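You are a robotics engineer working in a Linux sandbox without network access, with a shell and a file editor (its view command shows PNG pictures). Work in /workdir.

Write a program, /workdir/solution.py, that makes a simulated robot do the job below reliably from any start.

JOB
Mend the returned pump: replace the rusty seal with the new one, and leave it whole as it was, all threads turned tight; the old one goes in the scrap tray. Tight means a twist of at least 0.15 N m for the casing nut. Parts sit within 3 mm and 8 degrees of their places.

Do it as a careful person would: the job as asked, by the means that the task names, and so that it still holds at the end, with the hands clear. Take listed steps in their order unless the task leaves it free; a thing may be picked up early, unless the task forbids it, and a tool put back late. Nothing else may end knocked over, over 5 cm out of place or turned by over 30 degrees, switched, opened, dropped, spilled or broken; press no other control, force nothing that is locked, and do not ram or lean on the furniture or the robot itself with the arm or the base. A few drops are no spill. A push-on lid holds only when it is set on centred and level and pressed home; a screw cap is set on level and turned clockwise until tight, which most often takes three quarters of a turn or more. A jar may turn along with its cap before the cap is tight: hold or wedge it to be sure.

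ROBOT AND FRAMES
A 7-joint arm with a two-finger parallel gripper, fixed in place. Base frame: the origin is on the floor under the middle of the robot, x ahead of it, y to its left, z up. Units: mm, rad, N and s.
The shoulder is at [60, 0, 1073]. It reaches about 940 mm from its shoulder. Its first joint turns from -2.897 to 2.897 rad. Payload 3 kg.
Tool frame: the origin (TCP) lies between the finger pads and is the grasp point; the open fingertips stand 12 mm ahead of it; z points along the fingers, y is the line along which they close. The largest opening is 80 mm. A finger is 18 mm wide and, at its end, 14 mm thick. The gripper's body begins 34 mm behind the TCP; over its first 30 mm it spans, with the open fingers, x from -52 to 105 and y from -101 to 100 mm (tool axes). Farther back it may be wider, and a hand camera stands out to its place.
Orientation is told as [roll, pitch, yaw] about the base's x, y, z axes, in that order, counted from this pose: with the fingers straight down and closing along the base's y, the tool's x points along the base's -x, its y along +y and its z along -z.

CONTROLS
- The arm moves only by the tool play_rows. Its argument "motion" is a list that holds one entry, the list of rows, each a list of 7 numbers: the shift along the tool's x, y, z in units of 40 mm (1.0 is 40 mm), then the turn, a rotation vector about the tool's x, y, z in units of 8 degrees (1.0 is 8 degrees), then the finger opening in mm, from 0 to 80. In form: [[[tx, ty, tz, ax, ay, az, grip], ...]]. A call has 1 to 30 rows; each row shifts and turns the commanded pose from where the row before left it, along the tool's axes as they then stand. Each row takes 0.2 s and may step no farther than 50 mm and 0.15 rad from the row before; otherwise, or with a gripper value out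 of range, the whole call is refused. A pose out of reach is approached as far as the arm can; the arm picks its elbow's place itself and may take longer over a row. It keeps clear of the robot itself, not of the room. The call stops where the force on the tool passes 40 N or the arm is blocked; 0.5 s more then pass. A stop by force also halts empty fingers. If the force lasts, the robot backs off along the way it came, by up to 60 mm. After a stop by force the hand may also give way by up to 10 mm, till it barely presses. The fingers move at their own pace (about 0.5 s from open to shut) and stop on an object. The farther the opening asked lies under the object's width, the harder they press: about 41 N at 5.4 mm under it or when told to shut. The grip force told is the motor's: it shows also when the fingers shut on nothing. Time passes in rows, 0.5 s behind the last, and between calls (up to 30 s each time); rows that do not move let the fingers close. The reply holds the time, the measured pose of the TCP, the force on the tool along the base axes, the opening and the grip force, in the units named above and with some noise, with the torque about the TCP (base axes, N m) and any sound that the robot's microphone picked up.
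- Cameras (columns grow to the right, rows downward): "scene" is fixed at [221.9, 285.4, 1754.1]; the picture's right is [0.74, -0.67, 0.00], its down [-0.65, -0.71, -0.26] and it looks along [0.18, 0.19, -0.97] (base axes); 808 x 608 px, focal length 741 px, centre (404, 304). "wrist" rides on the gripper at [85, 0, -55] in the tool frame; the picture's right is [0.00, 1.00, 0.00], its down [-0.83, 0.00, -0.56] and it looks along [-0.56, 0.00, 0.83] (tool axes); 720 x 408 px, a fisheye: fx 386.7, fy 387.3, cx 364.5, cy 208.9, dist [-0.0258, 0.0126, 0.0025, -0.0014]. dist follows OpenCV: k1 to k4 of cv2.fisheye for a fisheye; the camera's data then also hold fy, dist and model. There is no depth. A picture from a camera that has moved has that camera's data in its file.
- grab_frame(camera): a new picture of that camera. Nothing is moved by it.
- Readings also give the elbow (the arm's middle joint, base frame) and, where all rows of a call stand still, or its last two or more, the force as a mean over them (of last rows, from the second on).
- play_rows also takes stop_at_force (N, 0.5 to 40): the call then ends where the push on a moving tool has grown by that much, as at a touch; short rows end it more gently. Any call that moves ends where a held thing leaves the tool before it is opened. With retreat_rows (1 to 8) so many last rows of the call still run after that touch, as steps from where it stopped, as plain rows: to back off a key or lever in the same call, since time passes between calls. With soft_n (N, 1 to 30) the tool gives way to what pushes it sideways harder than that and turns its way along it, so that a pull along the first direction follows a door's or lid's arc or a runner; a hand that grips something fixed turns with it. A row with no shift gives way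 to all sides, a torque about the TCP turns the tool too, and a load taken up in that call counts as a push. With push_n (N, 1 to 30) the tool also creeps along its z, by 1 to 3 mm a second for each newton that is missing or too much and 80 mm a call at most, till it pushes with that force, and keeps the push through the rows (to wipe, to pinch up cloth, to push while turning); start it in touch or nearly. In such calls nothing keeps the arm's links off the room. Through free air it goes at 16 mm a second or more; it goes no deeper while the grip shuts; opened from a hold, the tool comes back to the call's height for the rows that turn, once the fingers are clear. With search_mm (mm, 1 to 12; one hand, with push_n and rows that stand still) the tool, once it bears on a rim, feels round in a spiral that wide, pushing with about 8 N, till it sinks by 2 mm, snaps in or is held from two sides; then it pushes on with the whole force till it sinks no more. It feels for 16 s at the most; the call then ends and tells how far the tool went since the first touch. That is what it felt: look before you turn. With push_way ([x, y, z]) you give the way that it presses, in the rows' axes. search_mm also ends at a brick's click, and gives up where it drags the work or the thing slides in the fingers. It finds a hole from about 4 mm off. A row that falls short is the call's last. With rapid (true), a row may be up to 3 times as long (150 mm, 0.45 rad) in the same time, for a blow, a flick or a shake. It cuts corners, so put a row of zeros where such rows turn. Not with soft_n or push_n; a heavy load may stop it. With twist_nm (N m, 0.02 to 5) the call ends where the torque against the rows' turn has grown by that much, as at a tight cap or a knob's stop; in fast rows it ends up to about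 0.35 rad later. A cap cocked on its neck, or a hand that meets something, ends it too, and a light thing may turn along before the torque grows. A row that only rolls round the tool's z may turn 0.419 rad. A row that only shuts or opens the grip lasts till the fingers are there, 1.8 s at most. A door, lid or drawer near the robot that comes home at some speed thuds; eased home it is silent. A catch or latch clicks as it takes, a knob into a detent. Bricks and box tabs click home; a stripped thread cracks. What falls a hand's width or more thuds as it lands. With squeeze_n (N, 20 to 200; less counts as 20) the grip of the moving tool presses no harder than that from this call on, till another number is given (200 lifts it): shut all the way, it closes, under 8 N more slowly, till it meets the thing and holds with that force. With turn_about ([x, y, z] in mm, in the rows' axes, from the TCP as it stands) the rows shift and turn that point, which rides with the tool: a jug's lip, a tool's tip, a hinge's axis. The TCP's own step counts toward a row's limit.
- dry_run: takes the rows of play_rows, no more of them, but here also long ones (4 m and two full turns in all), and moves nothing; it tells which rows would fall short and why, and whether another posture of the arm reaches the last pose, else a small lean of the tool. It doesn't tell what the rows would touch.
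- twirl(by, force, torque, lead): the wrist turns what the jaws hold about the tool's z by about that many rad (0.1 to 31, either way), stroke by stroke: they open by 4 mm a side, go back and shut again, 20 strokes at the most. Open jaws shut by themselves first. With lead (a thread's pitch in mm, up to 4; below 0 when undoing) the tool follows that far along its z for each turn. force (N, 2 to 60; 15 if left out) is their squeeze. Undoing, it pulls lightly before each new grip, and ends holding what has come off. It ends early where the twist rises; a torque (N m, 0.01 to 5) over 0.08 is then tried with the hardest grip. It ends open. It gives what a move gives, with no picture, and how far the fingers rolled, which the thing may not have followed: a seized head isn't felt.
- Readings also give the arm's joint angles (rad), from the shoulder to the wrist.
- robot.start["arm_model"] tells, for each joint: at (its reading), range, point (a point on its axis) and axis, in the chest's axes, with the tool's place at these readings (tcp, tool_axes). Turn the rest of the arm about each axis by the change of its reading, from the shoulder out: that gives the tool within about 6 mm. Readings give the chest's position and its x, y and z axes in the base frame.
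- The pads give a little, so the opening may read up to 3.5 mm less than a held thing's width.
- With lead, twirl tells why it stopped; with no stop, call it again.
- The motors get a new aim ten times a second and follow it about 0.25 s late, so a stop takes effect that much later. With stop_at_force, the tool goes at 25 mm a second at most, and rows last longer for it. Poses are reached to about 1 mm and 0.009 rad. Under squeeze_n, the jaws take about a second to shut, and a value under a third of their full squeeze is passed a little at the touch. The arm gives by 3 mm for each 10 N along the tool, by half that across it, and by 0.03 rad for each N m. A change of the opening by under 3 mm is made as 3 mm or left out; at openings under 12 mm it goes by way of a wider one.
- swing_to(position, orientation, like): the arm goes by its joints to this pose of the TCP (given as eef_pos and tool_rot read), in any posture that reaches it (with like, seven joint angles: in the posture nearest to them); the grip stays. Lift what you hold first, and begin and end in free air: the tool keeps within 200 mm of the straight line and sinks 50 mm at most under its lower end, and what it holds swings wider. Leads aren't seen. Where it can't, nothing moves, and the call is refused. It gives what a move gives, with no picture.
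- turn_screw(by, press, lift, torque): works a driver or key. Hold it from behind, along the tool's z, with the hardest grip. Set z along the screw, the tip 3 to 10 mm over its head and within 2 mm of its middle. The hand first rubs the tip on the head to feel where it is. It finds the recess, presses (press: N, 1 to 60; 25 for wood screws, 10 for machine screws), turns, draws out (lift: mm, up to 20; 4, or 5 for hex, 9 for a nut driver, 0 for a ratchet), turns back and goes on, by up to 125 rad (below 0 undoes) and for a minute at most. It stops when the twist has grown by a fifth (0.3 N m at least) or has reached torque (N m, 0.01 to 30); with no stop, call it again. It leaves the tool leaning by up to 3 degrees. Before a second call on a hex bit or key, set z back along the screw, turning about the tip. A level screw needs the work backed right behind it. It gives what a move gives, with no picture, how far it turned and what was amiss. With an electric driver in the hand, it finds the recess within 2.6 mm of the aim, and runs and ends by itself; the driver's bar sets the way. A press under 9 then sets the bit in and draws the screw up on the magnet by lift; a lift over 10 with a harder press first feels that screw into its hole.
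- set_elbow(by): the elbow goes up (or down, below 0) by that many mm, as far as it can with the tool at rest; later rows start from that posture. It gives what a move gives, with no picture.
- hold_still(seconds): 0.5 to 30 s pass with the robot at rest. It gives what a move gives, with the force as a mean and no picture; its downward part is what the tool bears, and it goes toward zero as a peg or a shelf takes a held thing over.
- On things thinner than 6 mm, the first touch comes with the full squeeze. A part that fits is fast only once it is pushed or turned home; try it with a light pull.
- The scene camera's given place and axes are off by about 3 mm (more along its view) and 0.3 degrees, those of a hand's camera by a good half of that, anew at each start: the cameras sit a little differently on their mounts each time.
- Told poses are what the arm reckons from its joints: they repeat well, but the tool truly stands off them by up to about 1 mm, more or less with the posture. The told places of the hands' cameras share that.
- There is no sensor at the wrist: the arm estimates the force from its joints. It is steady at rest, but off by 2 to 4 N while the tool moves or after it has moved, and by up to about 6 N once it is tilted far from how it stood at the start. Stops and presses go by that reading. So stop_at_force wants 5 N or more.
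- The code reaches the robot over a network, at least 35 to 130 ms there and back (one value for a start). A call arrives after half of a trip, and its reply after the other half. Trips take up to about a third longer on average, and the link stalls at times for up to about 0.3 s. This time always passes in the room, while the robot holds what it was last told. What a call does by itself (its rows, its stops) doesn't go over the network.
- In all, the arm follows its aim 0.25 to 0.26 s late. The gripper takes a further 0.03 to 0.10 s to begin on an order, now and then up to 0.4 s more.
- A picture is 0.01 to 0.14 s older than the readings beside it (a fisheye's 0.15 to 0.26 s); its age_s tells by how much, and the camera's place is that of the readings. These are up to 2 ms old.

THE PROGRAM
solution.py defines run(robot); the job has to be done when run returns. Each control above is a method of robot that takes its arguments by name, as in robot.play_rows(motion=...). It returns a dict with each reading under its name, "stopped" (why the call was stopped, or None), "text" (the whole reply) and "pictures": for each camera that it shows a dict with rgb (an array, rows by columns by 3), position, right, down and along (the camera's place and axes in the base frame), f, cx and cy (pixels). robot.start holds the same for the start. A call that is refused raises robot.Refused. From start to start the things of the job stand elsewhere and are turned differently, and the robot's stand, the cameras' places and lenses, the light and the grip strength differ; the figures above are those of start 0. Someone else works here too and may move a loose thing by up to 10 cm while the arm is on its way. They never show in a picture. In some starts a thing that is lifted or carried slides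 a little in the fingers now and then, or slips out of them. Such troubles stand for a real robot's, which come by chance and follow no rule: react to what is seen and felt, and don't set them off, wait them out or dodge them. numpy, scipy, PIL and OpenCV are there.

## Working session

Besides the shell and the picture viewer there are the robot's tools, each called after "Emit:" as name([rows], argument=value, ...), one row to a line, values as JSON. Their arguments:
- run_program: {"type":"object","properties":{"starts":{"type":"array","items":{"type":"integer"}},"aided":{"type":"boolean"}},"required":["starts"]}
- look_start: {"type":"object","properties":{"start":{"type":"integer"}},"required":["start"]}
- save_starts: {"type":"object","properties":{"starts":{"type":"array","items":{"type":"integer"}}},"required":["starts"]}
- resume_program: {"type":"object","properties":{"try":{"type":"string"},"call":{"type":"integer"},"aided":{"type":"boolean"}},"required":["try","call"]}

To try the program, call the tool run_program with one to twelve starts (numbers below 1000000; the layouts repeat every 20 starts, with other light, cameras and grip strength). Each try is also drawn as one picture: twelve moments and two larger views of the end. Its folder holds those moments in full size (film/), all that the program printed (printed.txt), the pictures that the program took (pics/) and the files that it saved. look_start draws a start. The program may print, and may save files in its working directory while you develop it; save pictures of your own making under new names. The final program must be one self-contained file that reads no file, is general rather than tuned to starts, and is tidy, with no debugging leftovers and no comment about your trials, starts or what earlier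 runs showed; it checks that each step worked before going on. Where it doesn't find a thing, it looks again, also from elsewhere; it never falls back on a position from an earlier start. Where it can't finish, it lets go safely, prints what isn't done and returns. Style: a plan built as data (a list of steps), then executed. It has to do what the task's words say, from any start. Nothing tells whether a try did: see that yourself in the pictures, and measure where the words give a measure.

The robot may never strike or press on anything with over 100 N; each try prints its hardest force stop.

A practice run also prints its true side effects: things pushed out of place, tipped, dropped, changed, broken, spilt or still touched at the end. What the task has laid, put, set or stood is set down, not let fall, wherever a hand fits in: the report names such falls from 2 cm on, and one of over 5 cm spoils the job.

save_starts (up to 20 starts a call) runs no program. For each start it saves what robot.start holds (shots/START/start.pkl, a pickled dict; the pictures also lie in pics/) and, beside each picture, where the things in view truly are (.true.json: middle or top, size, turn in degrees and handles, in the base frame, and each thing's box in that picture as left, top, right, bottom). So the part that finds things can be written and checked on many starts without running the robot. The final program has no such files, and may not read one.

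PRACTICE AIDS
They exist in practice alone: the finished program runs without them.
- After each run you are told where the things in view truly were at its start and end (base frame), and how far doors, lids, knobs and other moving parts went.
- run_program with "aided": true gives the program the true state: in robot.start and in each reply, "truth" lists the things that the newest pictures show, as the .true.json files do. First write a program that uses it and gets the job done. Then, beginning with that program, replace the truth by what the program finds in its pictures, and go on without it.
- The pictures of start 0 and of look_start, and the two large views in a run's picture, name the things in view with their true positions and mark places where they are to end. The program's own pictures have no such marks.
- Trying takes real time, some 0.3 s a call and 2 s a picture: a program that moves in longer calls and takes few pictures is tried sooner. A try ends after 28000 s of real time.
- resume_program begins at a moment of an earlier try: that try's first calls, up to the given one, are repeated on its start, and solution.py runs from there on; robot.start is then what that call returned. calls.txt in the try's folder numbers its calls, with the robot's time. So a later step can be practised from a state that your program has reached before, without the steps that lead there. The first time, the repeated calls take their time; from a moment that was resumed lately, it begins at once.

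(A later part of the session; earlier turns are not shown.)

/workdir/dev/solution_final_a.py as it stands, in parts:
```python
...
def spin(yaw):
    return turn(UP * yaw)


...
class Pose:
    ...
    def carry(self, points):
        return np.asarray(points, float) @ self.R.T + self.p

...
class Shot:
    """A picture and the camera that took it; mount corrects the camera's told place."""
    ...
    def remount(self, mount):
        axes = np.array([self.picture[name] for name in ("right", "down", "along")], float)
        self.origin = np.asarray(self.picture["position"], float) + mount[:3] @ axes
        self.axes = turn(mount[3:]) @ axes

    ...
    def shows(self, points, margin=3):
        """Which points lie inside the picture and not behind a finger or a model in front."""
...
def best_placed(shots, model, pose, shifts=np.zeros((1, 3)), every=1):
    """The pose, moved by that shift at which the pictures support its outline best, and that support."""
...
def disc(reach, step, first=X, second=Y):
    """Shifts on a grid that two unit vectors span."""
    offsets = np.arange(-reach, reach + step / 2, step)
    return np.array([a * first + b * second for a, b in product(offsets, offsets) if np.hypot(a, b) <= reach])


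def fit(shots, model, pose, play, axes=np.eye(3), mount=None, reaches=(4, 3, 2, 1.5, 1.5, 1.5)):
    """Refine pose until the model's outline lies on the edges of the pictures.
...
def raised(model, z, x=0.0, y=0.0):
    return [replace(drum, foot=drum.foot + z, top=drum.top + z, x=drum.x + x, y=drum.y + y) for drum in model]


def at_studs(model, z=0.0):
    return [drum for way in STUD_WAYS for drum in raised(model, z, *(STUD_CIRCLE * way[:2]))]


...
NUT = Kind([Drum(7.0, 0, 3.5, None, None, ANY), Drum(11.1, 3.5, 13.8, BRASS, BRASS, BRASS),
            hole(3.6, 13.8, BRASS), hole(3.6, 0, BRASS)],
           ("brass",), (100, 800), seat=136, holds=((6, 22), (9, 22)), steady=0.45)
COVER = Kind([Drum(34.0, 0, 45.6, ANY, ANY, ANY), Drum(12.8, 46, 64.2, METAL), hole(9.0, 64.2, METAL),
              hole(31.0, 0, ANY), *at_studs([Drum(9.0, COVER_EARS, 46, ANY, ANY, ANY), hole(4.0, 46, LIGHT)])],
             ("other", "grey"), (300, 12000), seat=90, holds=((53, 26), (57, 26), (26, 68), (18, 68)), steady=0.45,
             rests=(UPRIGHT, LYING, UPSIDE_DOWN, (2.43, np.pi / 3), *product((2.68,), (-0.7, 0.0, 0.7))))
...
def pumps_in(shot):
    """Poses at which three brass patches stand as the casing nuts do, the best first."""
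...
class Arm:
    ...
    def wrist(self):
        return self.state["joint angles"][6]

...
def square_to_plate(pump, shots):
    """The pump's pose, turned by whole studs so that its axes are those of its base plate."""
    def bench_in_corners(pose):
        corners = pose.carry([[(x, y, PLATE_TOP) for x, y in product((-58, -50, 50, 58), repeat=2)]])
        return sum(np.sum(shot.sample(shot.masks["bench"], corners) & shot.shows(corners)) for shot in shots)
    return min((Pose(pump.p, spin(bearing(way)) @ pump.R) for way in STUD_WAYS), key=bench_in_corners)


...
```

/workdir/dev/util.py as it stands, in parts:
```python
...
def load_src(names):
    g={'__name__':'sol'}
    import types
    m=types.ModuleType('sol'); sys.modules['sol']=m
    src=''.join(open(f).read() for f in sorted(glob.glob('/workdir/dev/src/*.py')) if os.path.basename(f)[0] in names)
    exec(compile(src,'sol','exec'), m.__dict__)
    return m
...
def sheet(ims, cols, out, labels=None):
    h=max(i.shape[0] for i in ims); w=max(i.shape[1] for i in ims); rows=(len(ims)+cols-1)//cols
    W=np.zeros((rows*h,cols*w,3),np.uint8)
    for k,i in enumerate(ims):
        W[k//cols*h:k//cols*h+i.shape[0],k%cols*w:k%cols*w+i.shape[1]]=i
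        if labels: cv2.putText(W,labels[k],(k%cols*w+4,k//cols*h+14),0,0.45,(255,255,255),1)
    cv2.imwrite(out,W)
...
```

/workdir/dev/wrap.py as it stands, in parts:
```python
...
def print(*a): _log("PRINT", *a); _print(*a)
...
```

Emit:
run_program(starts=[100,201,302,403,504,605,706,807,908,1009], aided=false)

```text
start 100: the program ran to its end; ended at 1139 s after 651 calls; force stops 0; side effects: none; picture: runs/039_start100/film.png
truly, at the start (base frame, mm): new seal middle [388.0, 747.0, 747.0], turned 158.0 degrees; casing cover middle [390.0, 475.0, 862.0], turned -45.0 degrees; casing nut middle [416.0, 501.0, 883.0], turned -45.0 degrees; casing nut middle [335.0, 479.0, 883.0], turned -45.0 degrees; casing nut middle [394.0, 420.0, 883.0], turned -45.0 degrees; scrap top [601.0, 403.0, 744.0], turned -45.0 degrees; returned pump middle [382.0, 467.0, 818.0], turned -45.0 degrees; scrap tray middle [601.0, 403.0, 754.0], turned -45.0 degrees
truly, at the end (base frame, mm): casing cover middle [389.0, 474.0, 862.0], turned -42.0 degrees; casing nut middle [414.0, 501.0, 883.0], turned 131.0 degrees; casing nut middle [334.0, 476.0, 883.0], turned 50.0 degrees; casing nut middle [396.0, 420.0, 883.0], turned -156.0 degrees; rusty seal middle [601.0, 403.0, 751.0], turned -75.0 degrees; scrap top [601.0, 403.0, 744.0], turned -45.0 degrees; returned pump middle [381.0, 466.0, 818.0], turned -42.0 degrees; scrap tray middle [601.0, 403.0, 754.0], turned -45.0 degrees; seal change leaflet middle [680.0, 691.0, 873.0], turned -46.0 degrees
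The pump has its new seal and is closed tight.

start 201: the program ran to its end; ended at 1043 s after 578 calls; force stops 0; side effects: none; picture: runs/039_start201/film.png
truly, at the start (base frame, mm): new seal middle [269.0, 498.0, 747.0], turned 99.0 degrees; casing cover middle [390.0, 404.0, 862.0], turned -45.0 degrees; casing nut middle [416.0, 430.0, 883.0], turned -45.0 degrees; casing nut middle [335.0, 408.0, 883.0], turned -45.0 degrees; casing nut middle [394.0, 350.0, 883.0], turned -45.0 degrees; scrap top [601.0, 332.0, 744.0], turned -45.0 degrees
truly, at the end (base frame, mm): casing cover middle [390.0, 405.0, 862.0], turned -47.0 degrees; casing nut middle [416.0, 429.0, 883.0], turned 146.0 degrees; casing nut middle [335.0, 411.0, 883.0], turned -9.0 degrees; casing nut middle [392.0, 350.0, 883.0], turned -155.0 degrees; rusty seal middle [601.0, 332.0, 751.0], turned -90.0 degrees; scrap top [601.0, 332.0, 744.0], turned -45.0 degrees; returned pump middle [381.0, 397.0, 818.0], turned -47.0 degrees; seal change leaflet middle [526.0, 672.0, 873.0], turned -50.0 degrees; scrap tray middle [601.0, 332.0, 754.0], turned -45.0 degrees
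screw_on nut 3: the part slipped out of the fingers
The pump has its new seal and is closed tight.

start 302: the program ran to its end; ended at 1106 s after 590 calls; force stops 0; side effects: none; picture: runs/039_start302/film.png
truly, at the start (base frame, mm): new seal middle [411.0, 421.0, 747.0], turned 11.0 degrees; casing cover middle [531.0, 404.0, 862.0], turned -45.0 degrees; casing nut middle [557.0, 430.0, 883.0], turned -45.0 degrees; casing nut middle [477.0, 409.0, 883.0], turned -45.0 degrees; casing nut middle [536.0, 350.0, 883.0], turned -45.0 degrees; scrap top [608.0, 299.0, 744.0], turned -127.0 degrees
truly, at the end (base frame, mm): casing cover middle [532.0, 404.0, 862.0], turned -44.0 degrees; casing nut middle [557.0, 431.0, 883.0], turned 94.0 degrees; casing nut middle [477.0, 408.0, 883.0], turned 168.0 degrees; casing nut middle [537.0, 350.0, 883.0], turned -155.0 degrees; rusty seal middle [609.0, 299.0, 751.0], turned -14.0 degrees; scrap top [608.0, 299.0, 744.0], turned -127.0 degrees; returned pump middle [524.0, 396.0, 818.0], turned -44.0 degrees; scrap tray middle [608.0, 299.0, 754.0], turned -127.0 degrees; seal change leaflet middle [701.0, 693.0, 873.0], turned -29.0 degrees
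The pump has its new seal and is closed tight.

start 403: the program ran to its end; ended at 1030 s after 555 calls; force stops 0; side effects: none; picture: runs/039_start403/film.png
truly, at the start (base frame, mm): new seal middle [326.0, 398.0, 747.0], turned 131.0 degrees; casing cover middle [461.0, 404.0, 862.0], turned -45.0 degrees; casing nut middle [486.0, 430.0, 883.0], turned -45.0 degrees; casing nut middle [406.0, 409.0, 883.0], turned -45.0 degrees; casing nut middle [465.0, 350.0, 883.0], turned -45.0 degrees; scrap top [672.0, 333.0, 744.0], turned -45.0 degrees
truly, at the end (base frame, mm): casing cover middle [461.0, 405.0, 862.0], turned -46.0 degrees; casing nut middle [487.0, 430.0, 883.0], turned 127.0 degrees; casing nut middle [406.0, 410.0, 883.0], turned 23.0 degrees; casing nut middle [464.0, 350.0, 883.0], turned -153.0 degrees; rusty seal middle [673.0, 333.0, 751.0], turned -89.0 degrees; scrap top [672.0, 333.0, 744.0], turned -45.0 degrees; returned pump middle [452.0, 397.0, 818.0], turned -46.0 degrees; scrap tray middle [672.0, 333.0, 754.0], turned -45.0 degrees; seal change leaflet middle [625.0, 721.0, 873.0], turned -37.0 degrees
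The pump has its new seal and is closed tight.

start 504: the program ran to its end; ended at 4218 s after 2598 calls; force stops 2, the hardest at 40 N; side effects: none; picture: runs/039_start504/film.png
truly, at the start (base frame, mm): new seal middle [332.0, 614.0, 747.0], turned -94.0 degrees; casing cover middle [390.0, 475.0, 862.0], turned -45.0 degrees; casing nut middle [416.0, 501.0, 883.0], turned -45.0 degrees; casing nut middle [335.0, 479.0, 883.0], turned -45.0 degrees; casing nut middle [394.0, 420.0, 883.0], turned -45.0 degrees; scrap top [601.0, 403.0, 744.0], turned -45.0 degrees; returned pump middle [382.0, 467.0, 818.0], turned -45.0 degrees
truly, at the end (base frame, mm): casing cover middle [387.0, 477.0, 862.0], turned -30.0 degrees; casing nut middle [517.0, 540.0, 747.0], turned 83.0 degrees; casing nut middle [243.0, 526.0, 747.0], turned -82.0 degrees; rusty seal middle [600.0, 403.0, 751.0], turned -75.0 degrees; scrap top [601.0, 403.0, 744.0], turned -45.0 degrees; returned pump middle [381.0, 468.0, 818.0], turned -31.0 degrees; scrap tray middle [601.0, 403.0, 754.0], turned -45.0 degrees; seal change leaflet middle [624.0, 769.0, 873.0], turned -53.0 degrees
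take_off impeller: the part slipped out of the fingers
scrap rusty seal: the part slipped out of the fingers
scrap rusty seal: the hand touched something on its way down
scrap rusty seal: the hand touched something on its way down
scrap rusty seal: the rusty seal is nowhere to be seen
scrap rusty seal: the hand touched something on its way down
scrap rusty seal: the hand touched something on its way down
fit_cover cover: the cover does not go on
fit_cover cover: the cover does not go on
fit_cover cover: the part slipped out of the fingers
fit_cover cover: the cover does not go on
fit_cover cover: the part slipped out of the fingers
fit_cover cover: the cover is not on the pump
screw_on nut 1: the nut 1 does not go on
screw_on nut 1: the nut 1 does not go on
screw_on nut 1: the nut 1 does not go on
screw_on nut 1: the nut 1 does not go on
screw_on nut 1: the nut 1 does not go on
screw_on nut 1: the nut 1 does not go on
screw_on nut 1: the nut 1 does not go on
screw_on nut 1: the nut 1 does not go on
screw_on nut 1: the nut 1 does not go on
screw_on nut 1: the nut 1 does not go on
Not done: screw_on nut 1; screw_on nut 2; screw_on nut 3; withdraw

start 605: the program ran to its end; ended at 1239 s after 700 calls; force stops 0; side effects: none; picture: runs/039_start605/film.png
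truly, at the start (base frame, mm): new seal middle [423.0, 470.0, 747.0], turned 40.0 degrees; casing cover middle [531.0, 404.0, 862.0], turned -45.0 degrees; casing nut middle [557.0, 430.0, 883.0], turned -45.0 degrees; casing nut middle [477.0, 408.0, 883.0], turned -45.0 degrees; casing nut middle [536.0, 350.0, 883.0], turned -45.0 degrees; scrap top [742.0, 332.0, 744.0], turned -45.0 degrees; returned pump middle [523.0, 396.0, 818.0], turned -45.0 degrees
truly, at the end (base frame, mm): casing cover middle [532.0, 405.0, 862.0], turned -45.0 degrees; casing nut middle [558.0, 431.0, 883.0], turned -170.0 degrees; casing nut middle [478.0, 409.0, 883.0], turned 16.0 degrees; casing nut middle [537.0, 350.0, 883.0], turned -142.0 degrees; rusty seal middle [744.0, 332.0, 751.0], turned -89.0 degrees; scrap top [742.0, 332.0, 744.0], turned -45.0 degrees; returned pump middle [524.0, 397.0, 818.0], turned -45.0 degrees; seal change leaflet middle [588.0, 661.0, 873.0], turned -51.0 degrees; scrap tray middle [742.0, 332.0, 754.0], turned -45.0 degrees
take_off nut 2: the part slipped out of the fingers
fit_cover cover: the jaws shut to 0.0 mm instead of 26 mm
screw_on nut 1: the part slipped out of the fingers
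The pump has its new seal and is closed tight.

start 706: the program ran to its end; ended at 1325 s after 779 calls; force stops 0; side effects: none; picture: runs/039_start706/film.png
truly, at the start (base frame, mm): new seal middle [748.0, -130.0, 747.0], turned 151.0 degrees; casing cover middle [561.0, -40.0, 862.0], turned -90.0 degrees; casing nut middle [598.0, -40.0, 883.0], turned -90.0 degrees; casing nut middle [526.0, 1.0, 883.0], turned -90.0 degrees; casing nut middle [526.0, -82.0, 883.0], turned -90.0 degrees; scrap top [660.0, -240.0, 744.0], turned -90.0 degrees
truly, at the end (base frame, mm): casing cover middle [562.0, -41.0, 862.0], turned -90.0 degrees; casing nut middle [598.0, -41.0, 883.0], turned 73.0 degrees; casing nut middle [526.0, 1.0, 883.0], turned 53.0 degrees; casing nut middle [526.0, -82.0, 883.0], turned 160.0 degrees; rusty seal middle [661.0, -240.0, 751.0], turned -134.0 degrees; scrap top [660.0, -240.0, 744.0], turned -90.0 degrees; returned pump middle [550.0, -41.0, 818.0], turned -90.0 degrees; scrap tray middle [660.0, -240.0, 754.0], turned -90.0 degrees
take_off impeller: the part slipped out of the fingers
scrap rusty seal: the part slipped out of the fingers
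fit_on_shaft new seal: the part slipped out of the fingers
screw_on nut 1: the nut 1 has shifted in the fingers
screw_on nut 2: the part slipped out of the fingers
The pump has its new seal and is closed tight.

start 807: the program ran to its end; ended at 1065 s after 569 calls; force stops 0; side effects: none; picture: runs/039_start807/film.png
truly, at the start (base frame, mm): new seal middle [278.0, 444.0, 747.0], turned 109.0 degrees; casing cover middle [390.0, 475.0, 862.0], turned -45.0 degrees; casing nut middle [416.0, 501.0, 883.0], turned -45.0 degrees; casing nut middle [335.0, 479.0, 883.0], turned -45.0 degrees; casing nut middle [394.0, 420.0, 883.0], turned -45.0 degrees; scrap top [601.0, 403.0, 744.0], turned -45.0 degrees; returned pump middle [382.0, 467.0, 818.0], turned -45.0 degrees; scrap tray middle [601.0, 403.0, 754.0], turned -45.0 degrees
truly, at the end (base frame, mm): casing cover middle [389.0, 476.0, 862.0], turned -45.0 degrees; casing nut middle [415.0, 501.0, 883.0], turned 161.0 degrees; casing nut middle [335.0, 480.0, 883.0], turned 159.0 degrees; casing nut middle [394.0, 421.0, 883.0], turned -158.0 degrees; rusty seal middle [601.0, 403.0, 751.0], turned -88.0 degrees; scrap top [601.0, 403.0, 744.0], turned -45.0 degrees; returned pump middle [381.0, 467.0, 818.0], turned -45.0 degrees; scrap tray middle [601.0, 403.0, 754.0], turned -45.0 degrees; seal change leaflet middle [625.0, 722.0, 873.0], turned -54.0 degrees
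The pump has its new seal and is closed tight.

start 908: the program ran to its end; ended at 1201 s after 681 calls; force stops 0; side effects: none; picture: runs/039_start908/film.png
truly, at the start (base frame, mm): new seal middle [569.0, 248.0, 747.0], turned -62.0 degrees; casing cover middle [496.0, 369.0, 862.0], turned -45.0 degrees; casing nut middle [522.0, 395.0, 883.0], turned -45.0 degrees; casing nut middle [442.0, 373.0, 883.0], turned -45.0 degrees; casing nut middle [500.0, 314.0, 883.0], turned -45.0 degrees; scrap top [572.0, 503.0, 744.0], turned -18.0 degrees; returned pump middle [488.0, 361.0, 818.0], turned -45.0 degrees; scrap tray middle [572.0, 503.0, 754.0], turned -18.0 degrees
truly, at the end (base frame, mm): casing cover middle [497.0, 369.0, 862.0], turned -46.0 degrees; casing nut middle [523.0, 395.0, 883.0], turned 121.0 degrees; casing nut middle [442.0, 374.0, 883.0], turned 172.0 degrees; casing nut middle [500.0, 315.0, 883.0], turned 179.0 degrees; rusty seal middle [573.0, 502.0, 751.0], turned 76.0 degrees; scrap top [572.0, 503.0, 744.0], turned -18.0 degrees; returned pump middle [489.0, 361.0, 818.0], turned -46.0 degrees; scrap tray middle [572.0, 503.0, 754.0], turned -18.0 degrees; seal change leaflet middle [701.0, 673.0, 873.0], turned -49.0 degrees
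screw_on nut 2: the part slipped out of the fingers
The pump has its new seal and is closed tight.

start 1009: the program ran to its end; ended at 1001 s after 554 calls; force stops 0; side effects: none; picture: runs/039_start1009/film.png
truly, at the start (base frame, mm): new seal middle [345.0, 616.0, 747.0], turned -43.0 degrees; casing cover middle [390.0, 404.0, 862.0], turned -45.0 degrees; casing nut middle [416.0, 430.0, 883.0], turned -45.0 degrees; casing nut middle [335.0, 408.0, 883.0], turned -45.0 degrees; casing nut middle [394.0, 350.0, 883.0], turned -45.0 degrees; scrap top [601.0, 332.0, 744.0], turned -45.0 degrees; returned pump middle [382.0, 396.0, 818.0], turned -45.0 degrees
truly, at the end (base frame, mm): casing cover middle [390.0, 404.0, 862.0], turned -46.0 degrees; casing nut middle [416.0, 430.0, 883.0], turned 158.0 degrees; casing nut middle [335.0, 409.0, 883.0], turned 62.0 degrees; casing nut middle [393.0, 350.0, 883.0], turned -149.0 degrees; rusty seal middle [601.0, 332.0, 751.0], turned -89.0 degrees; scrap top [601.0, 332.0, 744.0], turned -45.0 degrees; returned pump middle [381.0, 396.0, 818.0], turned -46.0 degrees; scrap tray middle [601.0, 332.0, 754.0], turned -45.0 degrees
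The pump has its new seal and is closed tight.
```

View /workdir/runs/039_start504/film.png

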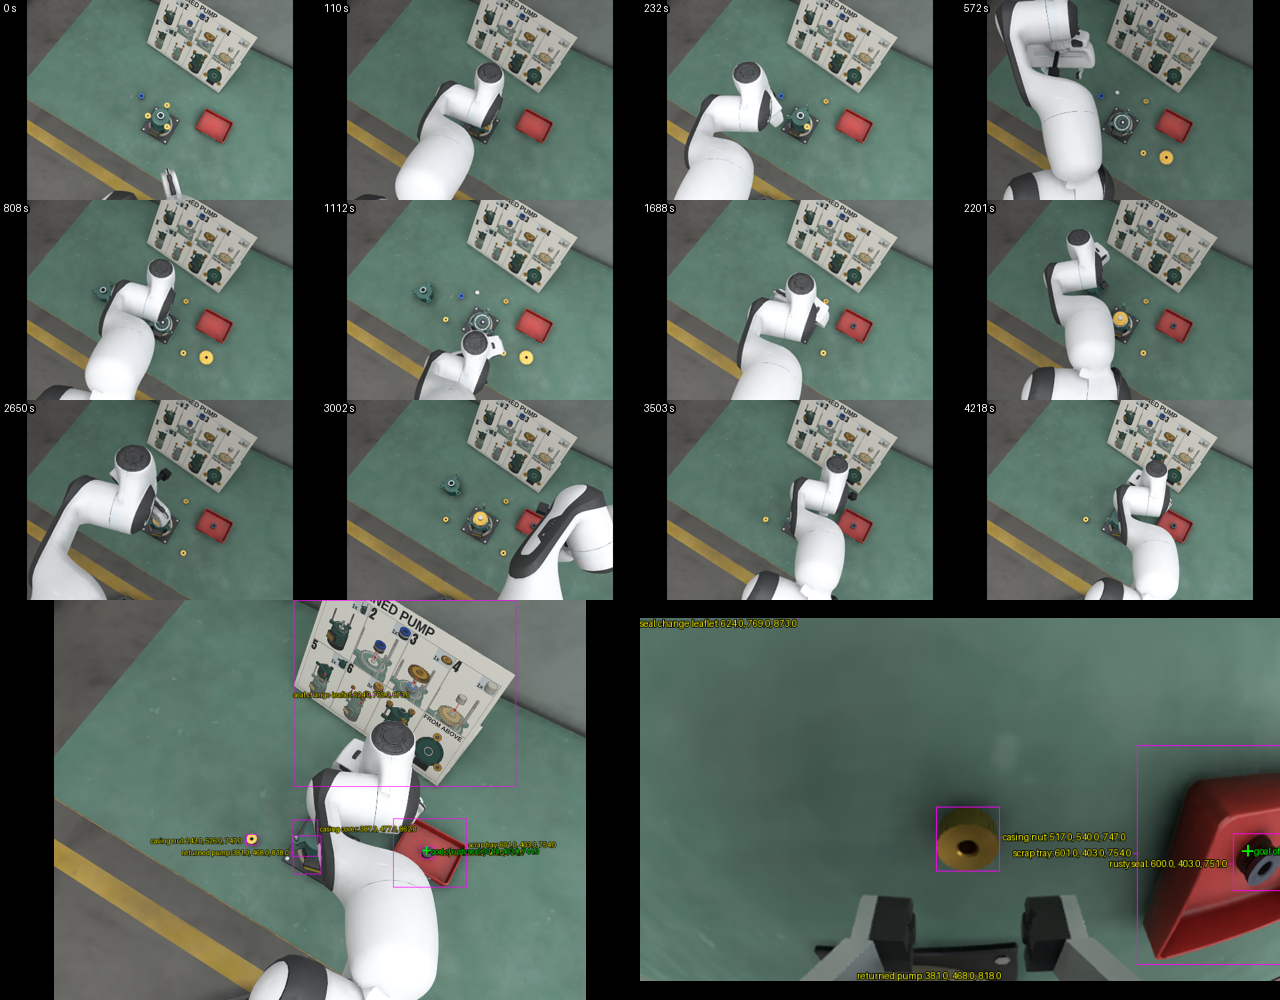

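```bash
cd /workdir; ls runs/039_start504 runs/039_start504/film; ls runs/039_start504/pics | wc -l; ls runs/039_start504/pics | tail -4; head -c 1500 runs/039_start504/calls.txt; echo; cat dev/build.py; ls dev dev/src; cat dev/view.py
```

```text
runs/039_start504:
calls.txt
film
film.png
pics
printed.txt
solution.py

runs/039_start504/film:
00_0s.png
01_110s.png
02_232s.png
03_572s.png
04_808s.png
05_1112s.png
06_1688s.png
07_2201s.png
08_2650s.png
09_3002s.png
10_3503s.png
11_4218s.png
570
981_wrist.json
981_wrist.png
993_wrist.json
993_wrist.png
1 0.2 s dry_run
2 2.6 s play_rows
3 3.6 s hold_still
4 3.7 s grab_frame
5 3.9 s dry_run
6 6.8 s play_rows
7 7.9 s hold_still
8 8.0 s grab_frame
9 8.1 s dry_run
10 10.9 s play_rows
11 12.0 s hold_still
12 12.1 s grab_frame
13 12.2 s dry_run
14 15.4 s play_rows
15 16.5 s hold_still
16 16.6 s grab_frame
17 19.6 s play_rows
18 20.7 s hold_still
19 20.8 s grab_frame
20 23.8 s play_rows
21 24.9 s hold_still
22 25.0 s grab_frame
23 26.2 s play_rows
24 27.3 s hold_still
25 27.4 s grab_frame
26 30.5 s play_rows
27 31.6 s hold_still
28 31.7 s grab_frame
29 34.7 s play_rows
30 35.8 s hold_still
31 35.9 s grab_frame
32 38.4 s dry_run
33 39.2 s play_rows
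34 43.6 s play_rows
35 49.6 s play_rows
36 50.7 s hold_still
37 50.8 s grab_frame
38 50.9 s dry_run
39 52.1 s play_rows
40 54.5 s play_rows
41 60.5 s play_rows
42 61.6 s hold_still
43 61.7 s grab_frame
44 63.7 s play_rows
45 69.7 s play_rows
46 70.8 s hold_still
47 70.8 s grab_frame
48 72.0 s play_rows
49 73.0 s play_rows
50 73.8 s play_rows
51 75.5 s play_rows
52 76.6 s play_rows
53 77.8 s play_rows
54 84.4 s play_rows
55 90.8 s play_rows
56 97.2 s play_rows
57 103.7 s play_rows
58 110.1 s play_rows
59 116.5 s play_rows
60 122.9 s play_rows
61 129.1 s play_rows
62 129.9 s play_rows
63 131.0 s play_rows
64 134.0 s play_rows
65 134.8 s play_rows
66 136.4 s play_rows
67 136.8 s dry_run
68 137.6 s play_rows
69 139.0 s play_rows
70 140.4 s play_rows
71 142.0 s play_rows
72 145.5 s play_rows
73 146.5 s play_rows
74 147.5 s play_rows
75 148.9 s
"""build.py [final | last=N | resume=runs/X@call | extra=file]"""
import sys, glob, pickle, base64, zlib, ast
o=dict(a.split('=') if '=' in a else (a,1) for a in sys.argv[1:])
src=''.join(open(f).read() for f in sorted(glob.glob('/workdir/dev/src/*.py')))
if 'final' not in o:
    res=None
    if 'resume' in o:
        d,n=o['resume'].split('@'); st=pickle.load(open(f'/workdir/{d}/meta.pkl','rb'))['states']
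        res=base64.b64encode(zlib.compress(pickle.dumps((int(n),st[int(n)])))).decode()
    src+=open('/workdir/dev/wrap.py').read()+f"\nRESUME={res!r}\nLAST={o.get('last')}\nSLIPS={o.get('slips',0)}\nNEAR={o.get('near',0)}\nONLY={o.get('only')!r}\n"
    if 'extra' in o: src+=open(o['extra']).read()
ast.parse(src); open('/workdir/solution.py','w').write(src); print(len(src.split('\n')),'lines')
dev:
a.txt
a1.txt
a2.txt
build.py
drops.py
e1.py
e10.py
e11.py
e12.py
e13.py
e14.py
e15.py
e16.py
e17.py
e2.py
e3.py
e4.py
e5.py
e6.py
e7.py
e8.py
e9.py
ed.py
fk.py
lg.sh
lib.py
mont.py
o.png
p1.py
p10.py
p11.py
p12.py
p2.py
p3.py
p4.py
p5.py
p6.py
p7.py
p8.py
p9.py
roll.py
sh.sh
solution_final_a.py
src
src_024
src_027
src_028
src_030
src_032
src_034
src_037
src_final_a
t1.py
t10.py
t11.py
t12.py
t13.py
t14.py
t15.py
t16.py
t17.py
t18.py
t19.py
t2.py
t20.py
t21.py
t22.py
t23.py
t24.py
t25.py
t26.py
t27.py
t28.py
t29.py
t3.py
t4.py
t5.py
t6.py
t7.py
t8.py
t9.py
unused.py
util.py
view.py
wrap.py
x1.py
x2.py

dev/src:
a_head.py
b_vision.py
c_models.py
d_map.py
e_arm.py
f_look.py
g_handle.py
h_job.py
i_plan.py
"""view.py run:n[,n..] ... -> sheet of pictures"""
from util import *
S=load_src('abcd')
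ims=[];labels=[]
for a in sys.argv[1:]:
    run,ns=a.split(':'); meta=pickle.load(open(f'/workdir/runs/{run}/meta.pkl','rb')); alln=[d['n'] for d in meta['shots']]
    want=[]
    for n in ns.split(','):
        k=int(n.split('+')[1]) if '+' in n else 0
        want.append([m for m in alln if m>=int(n.split('+')[0])][k])
    sh,_=run_shots(S,run,set(want))
    for n in want: ims.append(cv2.resize(sh[n].picture['rgb'][...,::-1],(720,408))); labels.append(f'{run} {n}')
sheet(ims,2,'o.png',labels)
```

```bash
cd /workdir && cat dev/util.py dev/wrap.py; ls runs/039_start504/pics | grep png | sort -n | tr '\n' ' ' | sed 's/_wrist.png//g; s/_scene.png/s/g'; cat runs/039_start504/pics/981_wrist.json; grep -c . runs/039_start504/calls.txt; grep -v -E "dry_run$|play_rows$|hold_still$|grab_frame$" runs/039_start504/calls.txt | head -30
```

```text
import pickle, glob, sys, os
def load_src(names):
    g={'__name__':'sol'}
    import types
    m=types.ModuleType('sol'); sys.modules['sol']=m
    src=''.join(open(f).read() for f in sorted(glob.glob('/workdir/dev/src/*.py')) if os.path.basename(f)[0] in names)
    exec(compile(src,'sol','exec'), m.__dict__)
    return m
import numpy as np, cv2
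def shot(S, f, mount=np.zeros(6)):
    d=pickle.load(open(f,'rb'))
    wrist=d['pic'].get('model')=='fisheye'
    s=S.Shot(d['pic'], mount, S.Pose(d['p'],d['R']) if wrist else None, d.get('grip',80)); s.truth=d.get('truth'); s.name=f
    return s
def overlay(S, s, items, zoom=3, pad=15, box=None):
    L=[S.Outline(s,m,p) for m,p in items]
    px=np.concatenate([l.pixels for l in L])
    if box is None:
        lo=np.maximum(px.min(0)-pad,0).astype(int); hi=np.minimum(px.max(0)+pad,s.rgb.shape[1::-1]).astype(int)
    else: lo,hi=np.array(box[:2]),np.array(box[2:])
    im=s.picture['rgb'][lo[1]:hi[1],lo[0]:hi[0],::-1]
    if zoom>20: zoom=zoom/max(im.shape[:2])
    im=cv2.resize(im,None,fx=zoom,fy=zoom,interpolation=cv2.INTER_CUBIC)
    for q in px:
        x,y=(q-lo+0.5)*zoom-0.5; cv2.circle(im,(int(round(x*8)),int(round(y*8))),7,(255,0,255),-1,cv2.LINE_AA,3)
    return im
def sheet(ims, cols, out, labels=None):
    h=max(i.shape[0] for i in ims); w=max(i.shape[1] for i in ims); rows=(len(ims)+cols-1)//cols
    W=np.zeros((rows*h,cols*w,3),np.uint8)
    for k,i in enumerate(ims):
        W[k//cols*h:k//cols*h+i.shape[0],k%cols*w:k%cols*w+i.shape[1]]=i
        if labels: cv2.putText(W,labels[k],(k%cols*w+4,k//cols*h+14),0,0.45,(255,255,255),1)
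    cv2.imwrite(out,W)
def tr(truth,name): return [t for t in truth if t['name']==name]
def dims(S, cases, model, reach=3):
    """cases: list of (shot,pose). prints radial / height corrections for each edge of the model"""
    from dataclasses import replace
    groups={}
    for i,d in enumerate(model):
        for e in ('rim','sides','base'):
            if getattr(d,e) is not None: groups.setdefault((d.radius,d.foot,d.top,e,round(np.hypot(d.x,d.y))),[]).append(i)
    for (r,f,t,e,off),idx in groups.items():
        m=_unseen(model)
        for i in idx: m[i]=replace(m[i],**{e:getattr(model[i],e)})
        A=[];B=[];W=[]
        for s,p in cases:
            try: l=S.Outline(s,m,p)
            except ValueError: continue
            if not len(l.points): continue
            mis,w=l.seek(reach)
            C=np.array([[model[i].x,model[i].y,0] for i in idx]); d=l.points[:,None]-C; d[...,2]=0
            k=np.abs(np.linalg.norm(d,axis=2)-r).argmin(1); out=d[np.arange(len(k)),k]/r
            J=[np.sum((s.project(p.carry(l.points+0.01*v))-l.pixels)*l.normals,1)/0.01 for v in (out,S.UP)]
            A.append(np.array(J).T);B.append(mis);W.append(w)
        if not A: continue
        A,B,W=map(np.concatenate,(A,B,W)); x=np.zeros(2)
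        for tol in (3,1.5,1,1,1):
            w=W/(1+((B-A@x)/tol)**2); x=np.linalg.solve(A.T@(w[:,None]*A)+np.eye(2)*1,A.T@(w*B))
        res=B-A@x
        print(f'  r={r} z={f}..{t} off={off} {e:5s} n={len(B)} dr={x[0]:+.2f} dz={x[1]:+.2f} w={W.mean():.2f} in1px={np.mean(W*(np.abs(res)<1))/W.mean():.2f} mad={np.median(np.abs(res)):.2f}')
def true_pose(S,t,yaw=None):
    return S.Pose(np.array([*t['centre'][:2],t['foot_top_z'][0]],float), S.spin(np.radians(t['yaw']+90)))
def run_shots(S, run, pick=None):
    """shots of a run, keyed by harness call number"""
    meta=pickle.load(open(f'/workdir/runs/{run}/meta.pkl','rb'))
    files=[f for f in sorted(glob.glob(f'/workdir/runs/{run}/pics/*.png'), key=lambda f:int(os.path.basename(f).split('_')[0])) if not os.path.basename(f).startswith('000')]
    files=files[len(files)-len(meta['shots']):] if len(files)>=len(meta['shots']) else files
    out={}
    for d,f in zip(meta['shots'],files):
        if pick is not None and d['n'] not in pick: continue
        pic=dict(d['meta'],rgb=cv2.imread(f)[...,::-1].copy())
        s=S.Shot(pic,d['mount'],S.Pose(d['p'],d['R']),d['grip']) if d['camera']=='wrist' else S.Shot(pic)
        s.d=d; s.file=f; s.n=d['n']; s.truth=d['truth']; out[d['n']]=s
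    return out, meta

def _unseen(model):
    from dataclasses import replace
    return [replace(d, rim=None, sides=None, base=None) for d in model]


# ===================== development harness (not part of the final program)
import pickle as _pk, time as _time, copy as _copy, traceback as _tb
_LOG = open("log.txt", "w")
_S = dict(n=0, truth=None, shots=[], job=None, t0=_time.time())
_NAMES = {"nut": "casing nut", "cover": "casing cover", "clip": "impeller clip", "impeller": "vaned impeller"}
def _log(*a): _LOG.write(" ".join(str(x) for x in a) + "\n"); _LOG.flush()
def _r(v, d=1): return str(np.round(np.asarray(v, float), d).tolist()).replace(" ", "")
def _tr(names):
    return " ".join(f"{t['name']}:{_r(t['centre'],0)}/y{t['yaw']:.0f}/t{t.get('tilt')}" for t in (_S['truth'] or []) if t['name'] in names).replace(".0", "")
def _tname(part): return _NAMES.get(part.name.split()[0], part.name)
class _Spy:
    def __init__(s, robot): s._r = robot; s.start = robot.start; s.Refused = robot.Refused; _S['truth'] = robot.start.get('truth')
    def __getattr__(s, name):
        def call(**kw):
            _S['n'] += 1
            try: r = getattr(s._r, name)(**kw)
            except s.Refused as e: _log(f"  #{_S['n']} REFUSED {name} {e}"); raise
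            if r.get('truth'): _S['truth'] = r['truth']
            if name == 'grab_frame': return r
            if name == 'dry_run':
                if 'short' in r['text']: _log(f"  #{_S['n']} DRY rows{len(kw['motion'][0])} {_tb.extract_stack()[-3].name} {r['text'][:200]}")
                return r
            opts = {k: v for k, v in kw.items() if k not in ('motion', 'position', 'orientation', 'like')}
            extra = [l for l in r['text'].split('\n') if any(w in l for w in ('heard', 'went', 'twist', 'fingers', 'short'))]
            if name != 'hold_still':
                _log(f"  #{_S['n']} {'rows%d' % len(kw['motion'][0]) if 'motion' in kw else name} {opts or ''} t{r['t']} p{_r(r['eef_pos'])} a{_r(np.array(r['eef_pos'])-_S['job'].arm.aim.p)} r{_r(r['tool_rot'],3)} F{_r(r['force'])} m{r['moment'][2]} w{r['grip_width']}/{r['grip_force']} q{_r(np.array(r['joint angles'])[[0,2,6]],2)} e{r['elbow'][2]:.0f}",
                     ('STOP ' + r['stopped'][:70 if 'limit' not in r['stopped'] else 300]) if r['stopped'] else '', extra or '')
            return r
        return call
_look = Arm.look
def _look2(self, camera="wrist"):
    s = _look(self, camera); s.n = _S['n']; job = _S['job']
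    _S['shots'].append(dict(n=s.n, camera=camera, meta={k: v for k, v in s.picture.items() if k != 'rgb'}, p=self.pose.p, R=self.pose.R, grip=self.width, truth=_S['truth'], step=_S.get('step'),
        mount=self.mount.copy(), pump=None if job.pump is None else (job.pump.p, job.pump.R), parts={k: (p.place, None if p.pose is None else (p.pose.p, p.pose.R)) for k, p in job.parts.items()}))
    return s
Arm.look = _look2
_fit = fit
def fit(shots, model, pose, play, *a, **k):
    out, met = _fit(shots, model, pose, play, *a, **k)
    _log(f"  FIT {_tb.extract_stack()[-2].name} pics{[getattr(s,'n',0) for s in shots]} p{_r(out.p,2)} d{_r(out.p-pose.p,2)} yaw{np.degrees(out.yaw):.2f} tilt{np.degrees(out.tilt):.1f} met{met:.2f}", _r(k['mount'], 4) if 'mount' in k else '')
    return out, met
def _trace(name):
    f = getattr(Job, name)
    def g(self, *a, **k):
        part = next((x for x in a if isinstance(x, Part)), self.held)
        res = None
        try:
            res = f(self, *a, **k); return res
        finally:
            if part is not None: _log(f" <{name}{'=%.2f' % res if isinstance(res, (float, bool, np.bool_)) else ''} {part.name} {part.place} {'' if part.pose is None else _r(part.pose.p,2)+' tilt%.1f'%np.degrees(np.pi-part.pose.tilt if part.place=='hand' else part.pose.tilt)} | {_tr((_tname(part),'returned pump'))}")
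    setattr(Job, name, g)
for _n in ('examine', 'identify', 'measure_held', 'take', 'release', 'press_home', 'line_up', 'height_on_pump', 'find', 'shove'): _trace(_n)
import random as _random
_D = dict(left=None, z=0, count=0)
_take0, _play0 = Job.take, Arm.play
def _take(self, part, pose, width):
    _take0(self, part, pose, width)
    if 'rng' not in _D: _D['rng'] = _random.Random(hash((round(float(self.pump.p[0]), 3), SLIPS)))
    rng = _D['rng']; chance = SLIPS if not ONLY else SLIPS * any(o in part.name for o in ONLY.split(','))
    hot = rng.random() < chance * 0.5 ** _D.get(_S['step'], 0)
    _D.update(left=rng.randint(1, 26) if hot else None, z=self.arm.pose.p[2], name=part.name)
def _play(self, rows, **options):
    if _D['left'] is None or self.least_width is None or options: return _play0(self, rows, **options)
    pose = self.aim
    for k, row in enumerate(rows):
        pose = pose @ Pose(np.array(row[:3]) * SHIFT_UNIT, turn(np.array(row[3:6]) * TURN_UNIT))
        if NEAR:
            if 45 < apart(pose.p, _S['job'].pump.p) - _S['job'].held.kind.radius * 0.7 < 80 and pose.p[2] > _D['z'] + 20: break
            continue
        if pose.p[2] > _D['z'] + 20: _D['left'] -= 1
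        if _D['left'] <= 0: break
    else:
        if pose.p[2] > _D['z'] + 20: _D['left'] -= 3
        return _play0(self, rows)
    _D['left'] = None; _D[_S['step']] = _D.get(_S['step'], 0) + 1
    tail = [list(r) for r in rows[k:k + 3]] + [[0] * 7 for _ in range(max(0, k + 3 - len(rows)))]
    if NEAR: k += 1; tail = [[0] * 7]; rows = list(rows[:k]) + self.still(self.opening) * 2; k += 2
    for r in tail: r[6] = min(self.width + 7, 80)
    _log(f"INJECT {_D['name']} at {_r(pose.p - _S['job'].pump.p, 0)}")
    return _play0(self, list(rows[max(0,k-24):k]) + tail + [[0] * 7])
Job.take, Arm.play = _take, _play
_carry = carry_out
def carry_out(job, step):
    _S['job'] = job; _S['step'] = step
    _log(f"STEP {step} call {_S['n']} real {_time.time()-_S['t0']:.0f}")
    _S.setdefault('states', {})[_S['n']] = _copy.deepcopy(dict(step=step, pump=job.pump and (job.pump.p, job.pump.R), tray=job.tray and (job.tray.p, job.tray.R), mount=job.arm.mount, opening=job.arm.opening, least=job.arm.least_width,
        held=job.held and job.held.name, bench=job.bench and (job.bench.points[len(job.bench.bare) // 2, len(job.bench.bare) // 2], np.packbits(job.bench.bare)), parts={k: (p.place, None if p.pose is None else (p.pose.p, p.pose.R)) for k, p in job.parts.items()}))
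    try: return _carry(job, step)
    finally: _pk.dump(dict(shots=_S['shots'], states=_S['states']), open("meta.pkl", "wb"))
_print = print
def print(*a): _log("PRINT", *a); _print(*a)
_run = run
def _restore(job, st):
    job.pump = st['pump'] and Pose(*st['pump']); job.tray = st['tray'] and Pose(*st['tray']); job.arm.mount[:] = st['mount']; job.arm.opening = st['opening']; job.arm.least_width = st['least']
    if st['bench']:
        job.bench = BenchMap(st['bench'][0]); b = np.unpackbits(st['bench'][1]); k = int(len(b) ** 0.5); job.bench.bare = np.pad(b.reshape(k, k), (len(job.bench.bare) - k) // 2).astype(bool)
    for k, (place, pose) in st['parts'].items(): job.parts[k].place, job.parts[k].pose = place, pose and Pose(*pose)
    job.held = st['held'] and job.parts[st['held']]
def run(robot):
    robot = _Spy(robot)
    try:
        if RESUME is None:
            if LAST is not None: del PLAN[LAST:]
            return _run(robot)
        import base64, zlib
        n, st = _pk.loads(zlib.decompress(base64.b64decode(RESUME))); _S['n'] = n
        job = Job(robot); _restore(job, st); _S['job'] = job
        if 'experiment' in globals(): return experiment(job)
        for step in PLAN[PLAN.index(st['step']):LAST]:
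            if not carry_out(job, step): print("Not done", step); return
    finally:
        _log("END", _S['n'], f"real {_time.time()-_S['t0']:.0f}", _tr(('casing nut', 'casing cover', 'impeller clip', 'vaned impeller', 'new seal', 'rusty seal', 'returned pump', 'scrap tray')))
        _pk.dump(dict(shots=_S['shots'], states=_S.get('states')), open("meta.pkl", "wb"))
000s 000 004 009 014 018 022 026 029 033 037 045 052 057 101 140 175 196 216 234 241 247 253 256 269 276 282 287 293 302 308 314 319 326 334 340 346 352 356 361 367 373 375s 379 384 390 392s 397 402 408 411s 416 418s 422 427 433 441 447 449s 455 461 466 468s 473 479 485 493 499 506 512 519 525 531 537 544 550 556 563 569 575 582 589 595 601 607 614 621 627 633 639 646 652 658 664 670 677 683 689 695 701 707 714 720 726 732 738 745 751 757 763 769 775 781 786 791 797 803 809 820 826 832 837 844 848 854 860 867 878 883 886 907 913 919 926 938 975 981 993 1015 1021 1034 1073 1076 1082 1094 1149 1155 1159 1165 1178 1231 1237 1242 1248 1260 1312 1318 1324 1329 1335 1339 1345 1352 1358 1363 1368 1375 1382 1389 1395 1400 1405 1411 1418 1426 1432 1437 1442 1448 1454 1460 1465 1470 1477 1483 1489 1494 1496s 1501 1507 1513 1519 1526 1533 1539 1544 1549 1556 1563 1570 1576 1581 1586 1592 1598 1604 1610 1615 1621 1627 1633 1638 1640s 1645 1651 1657 1663 1668 1670s 1675 1681 1686 1691 1697 1703 1709 1715 1721 1723s 1729 1735 1740 1742s 1747 1753 1758 1763 1769 1775 1781 1788 1800 1815 1820 1823 1836 1851 1857 1869 1930 1936 1943 1955 2012 2018 2025 2037 2093 2100 2107 2119 2179 2185 2192 2204 2264 2270 2277 2289 2347 2353 2360 2372 2432 2438 2445 2457 2513 2519 2526 2538 2598 2604 2611 2623 {"position": [551.7, 205.2, 868.5], "right": [-0.9646, -0.2635, -0.002], "down": [-0.2187, 0.7965, 0.5637], "along": [-0.147, 0.5443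, -0.826], "f": 386.7, "cx": 364.5, "cy": 208.9, "fy": 387.3, "dist": [-0.0258, 0.0126, 0.0025, -0.0014], "model": "fisheye", "age_s": 0.186}2598
391 677.5 s swing_to
```

```bash
cd /workdir/dev && cat >> util.py <<'EOF'

def raw_shots(S, run, pick=None, mount=np.zeros(6)):
    """wrist shots of a run without harness data, keyed by picture number"""
    import json
    out={}
    cam=np.array([[0,1,0],[-0.829,0,-0.559],[-0.559,0,0.829]])
    for f in sorted(glob.glob(f'/workdir/runs/{run}/pics/*wrist.png'), key=lambda f:int(os.path.basename(f).split('_')[0])):
        n=int(os.path.basename(f).split('_')[0])
        if pick is not None and n not in pick: continue
        pic=json.load(open(f[:-3]+'json')); pic['rgb']=cv2.imread(f)[...,::-1].copy()
        A=np.array([pic[k] for k in ('right','down','along')]); u,_,v=np.linalg.svd(A.T@cam); R=u@v
        s=S.Shot(pic,mount,S.Pose(np.array(pic['position'])-R@S.EYE,R),40); s.n=n; out[n]=s
    return out
EOF
cat > t30.py <<'EOF'
from util import *
S=load_src('abcdefg')
run='039_start504'
sh=raw_shots(S,run)
model=S.BODY+S.raised(S.COVER.model,90)+S.at_studs(S.NUT.model,136)
mount=np.zeros(6)
p=S.pumps_in(sh[4])[0]
close=[sh[n] for n in (22,26,29,33,37)]; far=[sh[n] for n in (4,9,14,18)]
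p,_=S.best_placed(close,model,p,S.disc(6,1))
p,met=S.fit(close+far,model,p,(3,3,2,0,0,0.05),mount=mount,reaches=(9,7,5,4,3,2,1.5,1.5,1.5))
p=S.square_to_plate(p,far)
print(p.p,np.degrees(p.yaw),met,mount)
pickle.dump((p.p,p.R,mount),open('m504.pkl','wb'))
studs=S.at_studs(S.STUD)
for n,s in sh.items():
    s.remount(mount)
    if np.linalg.norm(s.origin-p.p-150*S.UP)>260 or n<200: continue
    tips=p.carry([48*w+150*S.UP for w in S.STUD_WAYS])
    if s.shows(tips).sum()<2: continue
    r=[(S.best_placed([s],studs,S.Pose(p.p,S.spin(y)@p.R),S.disc(3,1)),y) for y in np.radians(np.arange(-30,31,1))]
    (q,sc),y=max(r,key=lambda e:e[0][1])
    print(f'{n}:{np.degrees(y):.0f}({sc:.0f})',end=' ')
EOF
python3 t30.py
```

```text
[381.65301489 467.02790037 740.91757546] 45.044310446626895 0.6240962890108609 [-9.55117423e-01  9.57198321e-01  1.69586179e+00 -1.21113615e-03
 -1.74177720e-03 -8.74312203e-04]
216:0(6) 256:0(6) 269:25(-18) 282:-30(-19) 302:27(-18) 314:30(-18) 334:27(-17) 346:-30(-19) 367:30(-17) 493:25(-10) 506:-8(-13) 512:-28(-7) 531:30(1) 582:15(-10) 751:-30(0) 786:27(-18) 797:30(-18) 809:-24(-4) 820:26(-19) 832:30(-17) 848:27(-18) 860:-30(-18) 867:30(-12) 878:14(6) 886:14(3) 975:13(1) 1015:13(1) 1073:14(1) 1076:14(-2) 1094:14(-5) 1159:14(8) 1178:14(-6) 1242:14(5) 1260:14(-6) 1339:14(8) 1460:28(-5) 1477:17(-9) 1483:14(6) 1489:14(6) 1604:30(-4) 1615:24(-4) 1621:19(-10) 1627:14(9) 1633:14(7) 1800:14(-4) 1815:14(6) 1820:14(9) 1823:14(9) 1836:14(-5) 1851:14(7) 
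```

```bash
cd /workdir/dev && cat > rawview.py <<'EOF'
from util import *
run=sys.argv[1]; ns=[int(a) for a in sys.argv[2].split(',')]; cols=int(sys.argv[3]) if len(sys.argv)>3 else 4
w=1600//cols
ims=[cv2.resize(cv2.imread(glob.glob(f'/workdir/runs/{run}/pics/{n:03d}_*.png')[0]),(w,w*408//720),interpolation=cv2.INTER_AREA) for n in ns]
sheet(ims,cols,'o.png',[str(n) for n in ns])
EOF
python3 rawview.py 039_start504 256,269,276,282,287,293,302,308,314,319,326,334,340,346,352,356,781,786,791,797,803,809,820,826,832,837,844,848,854,860,867,878
```

```text
(no output)
```

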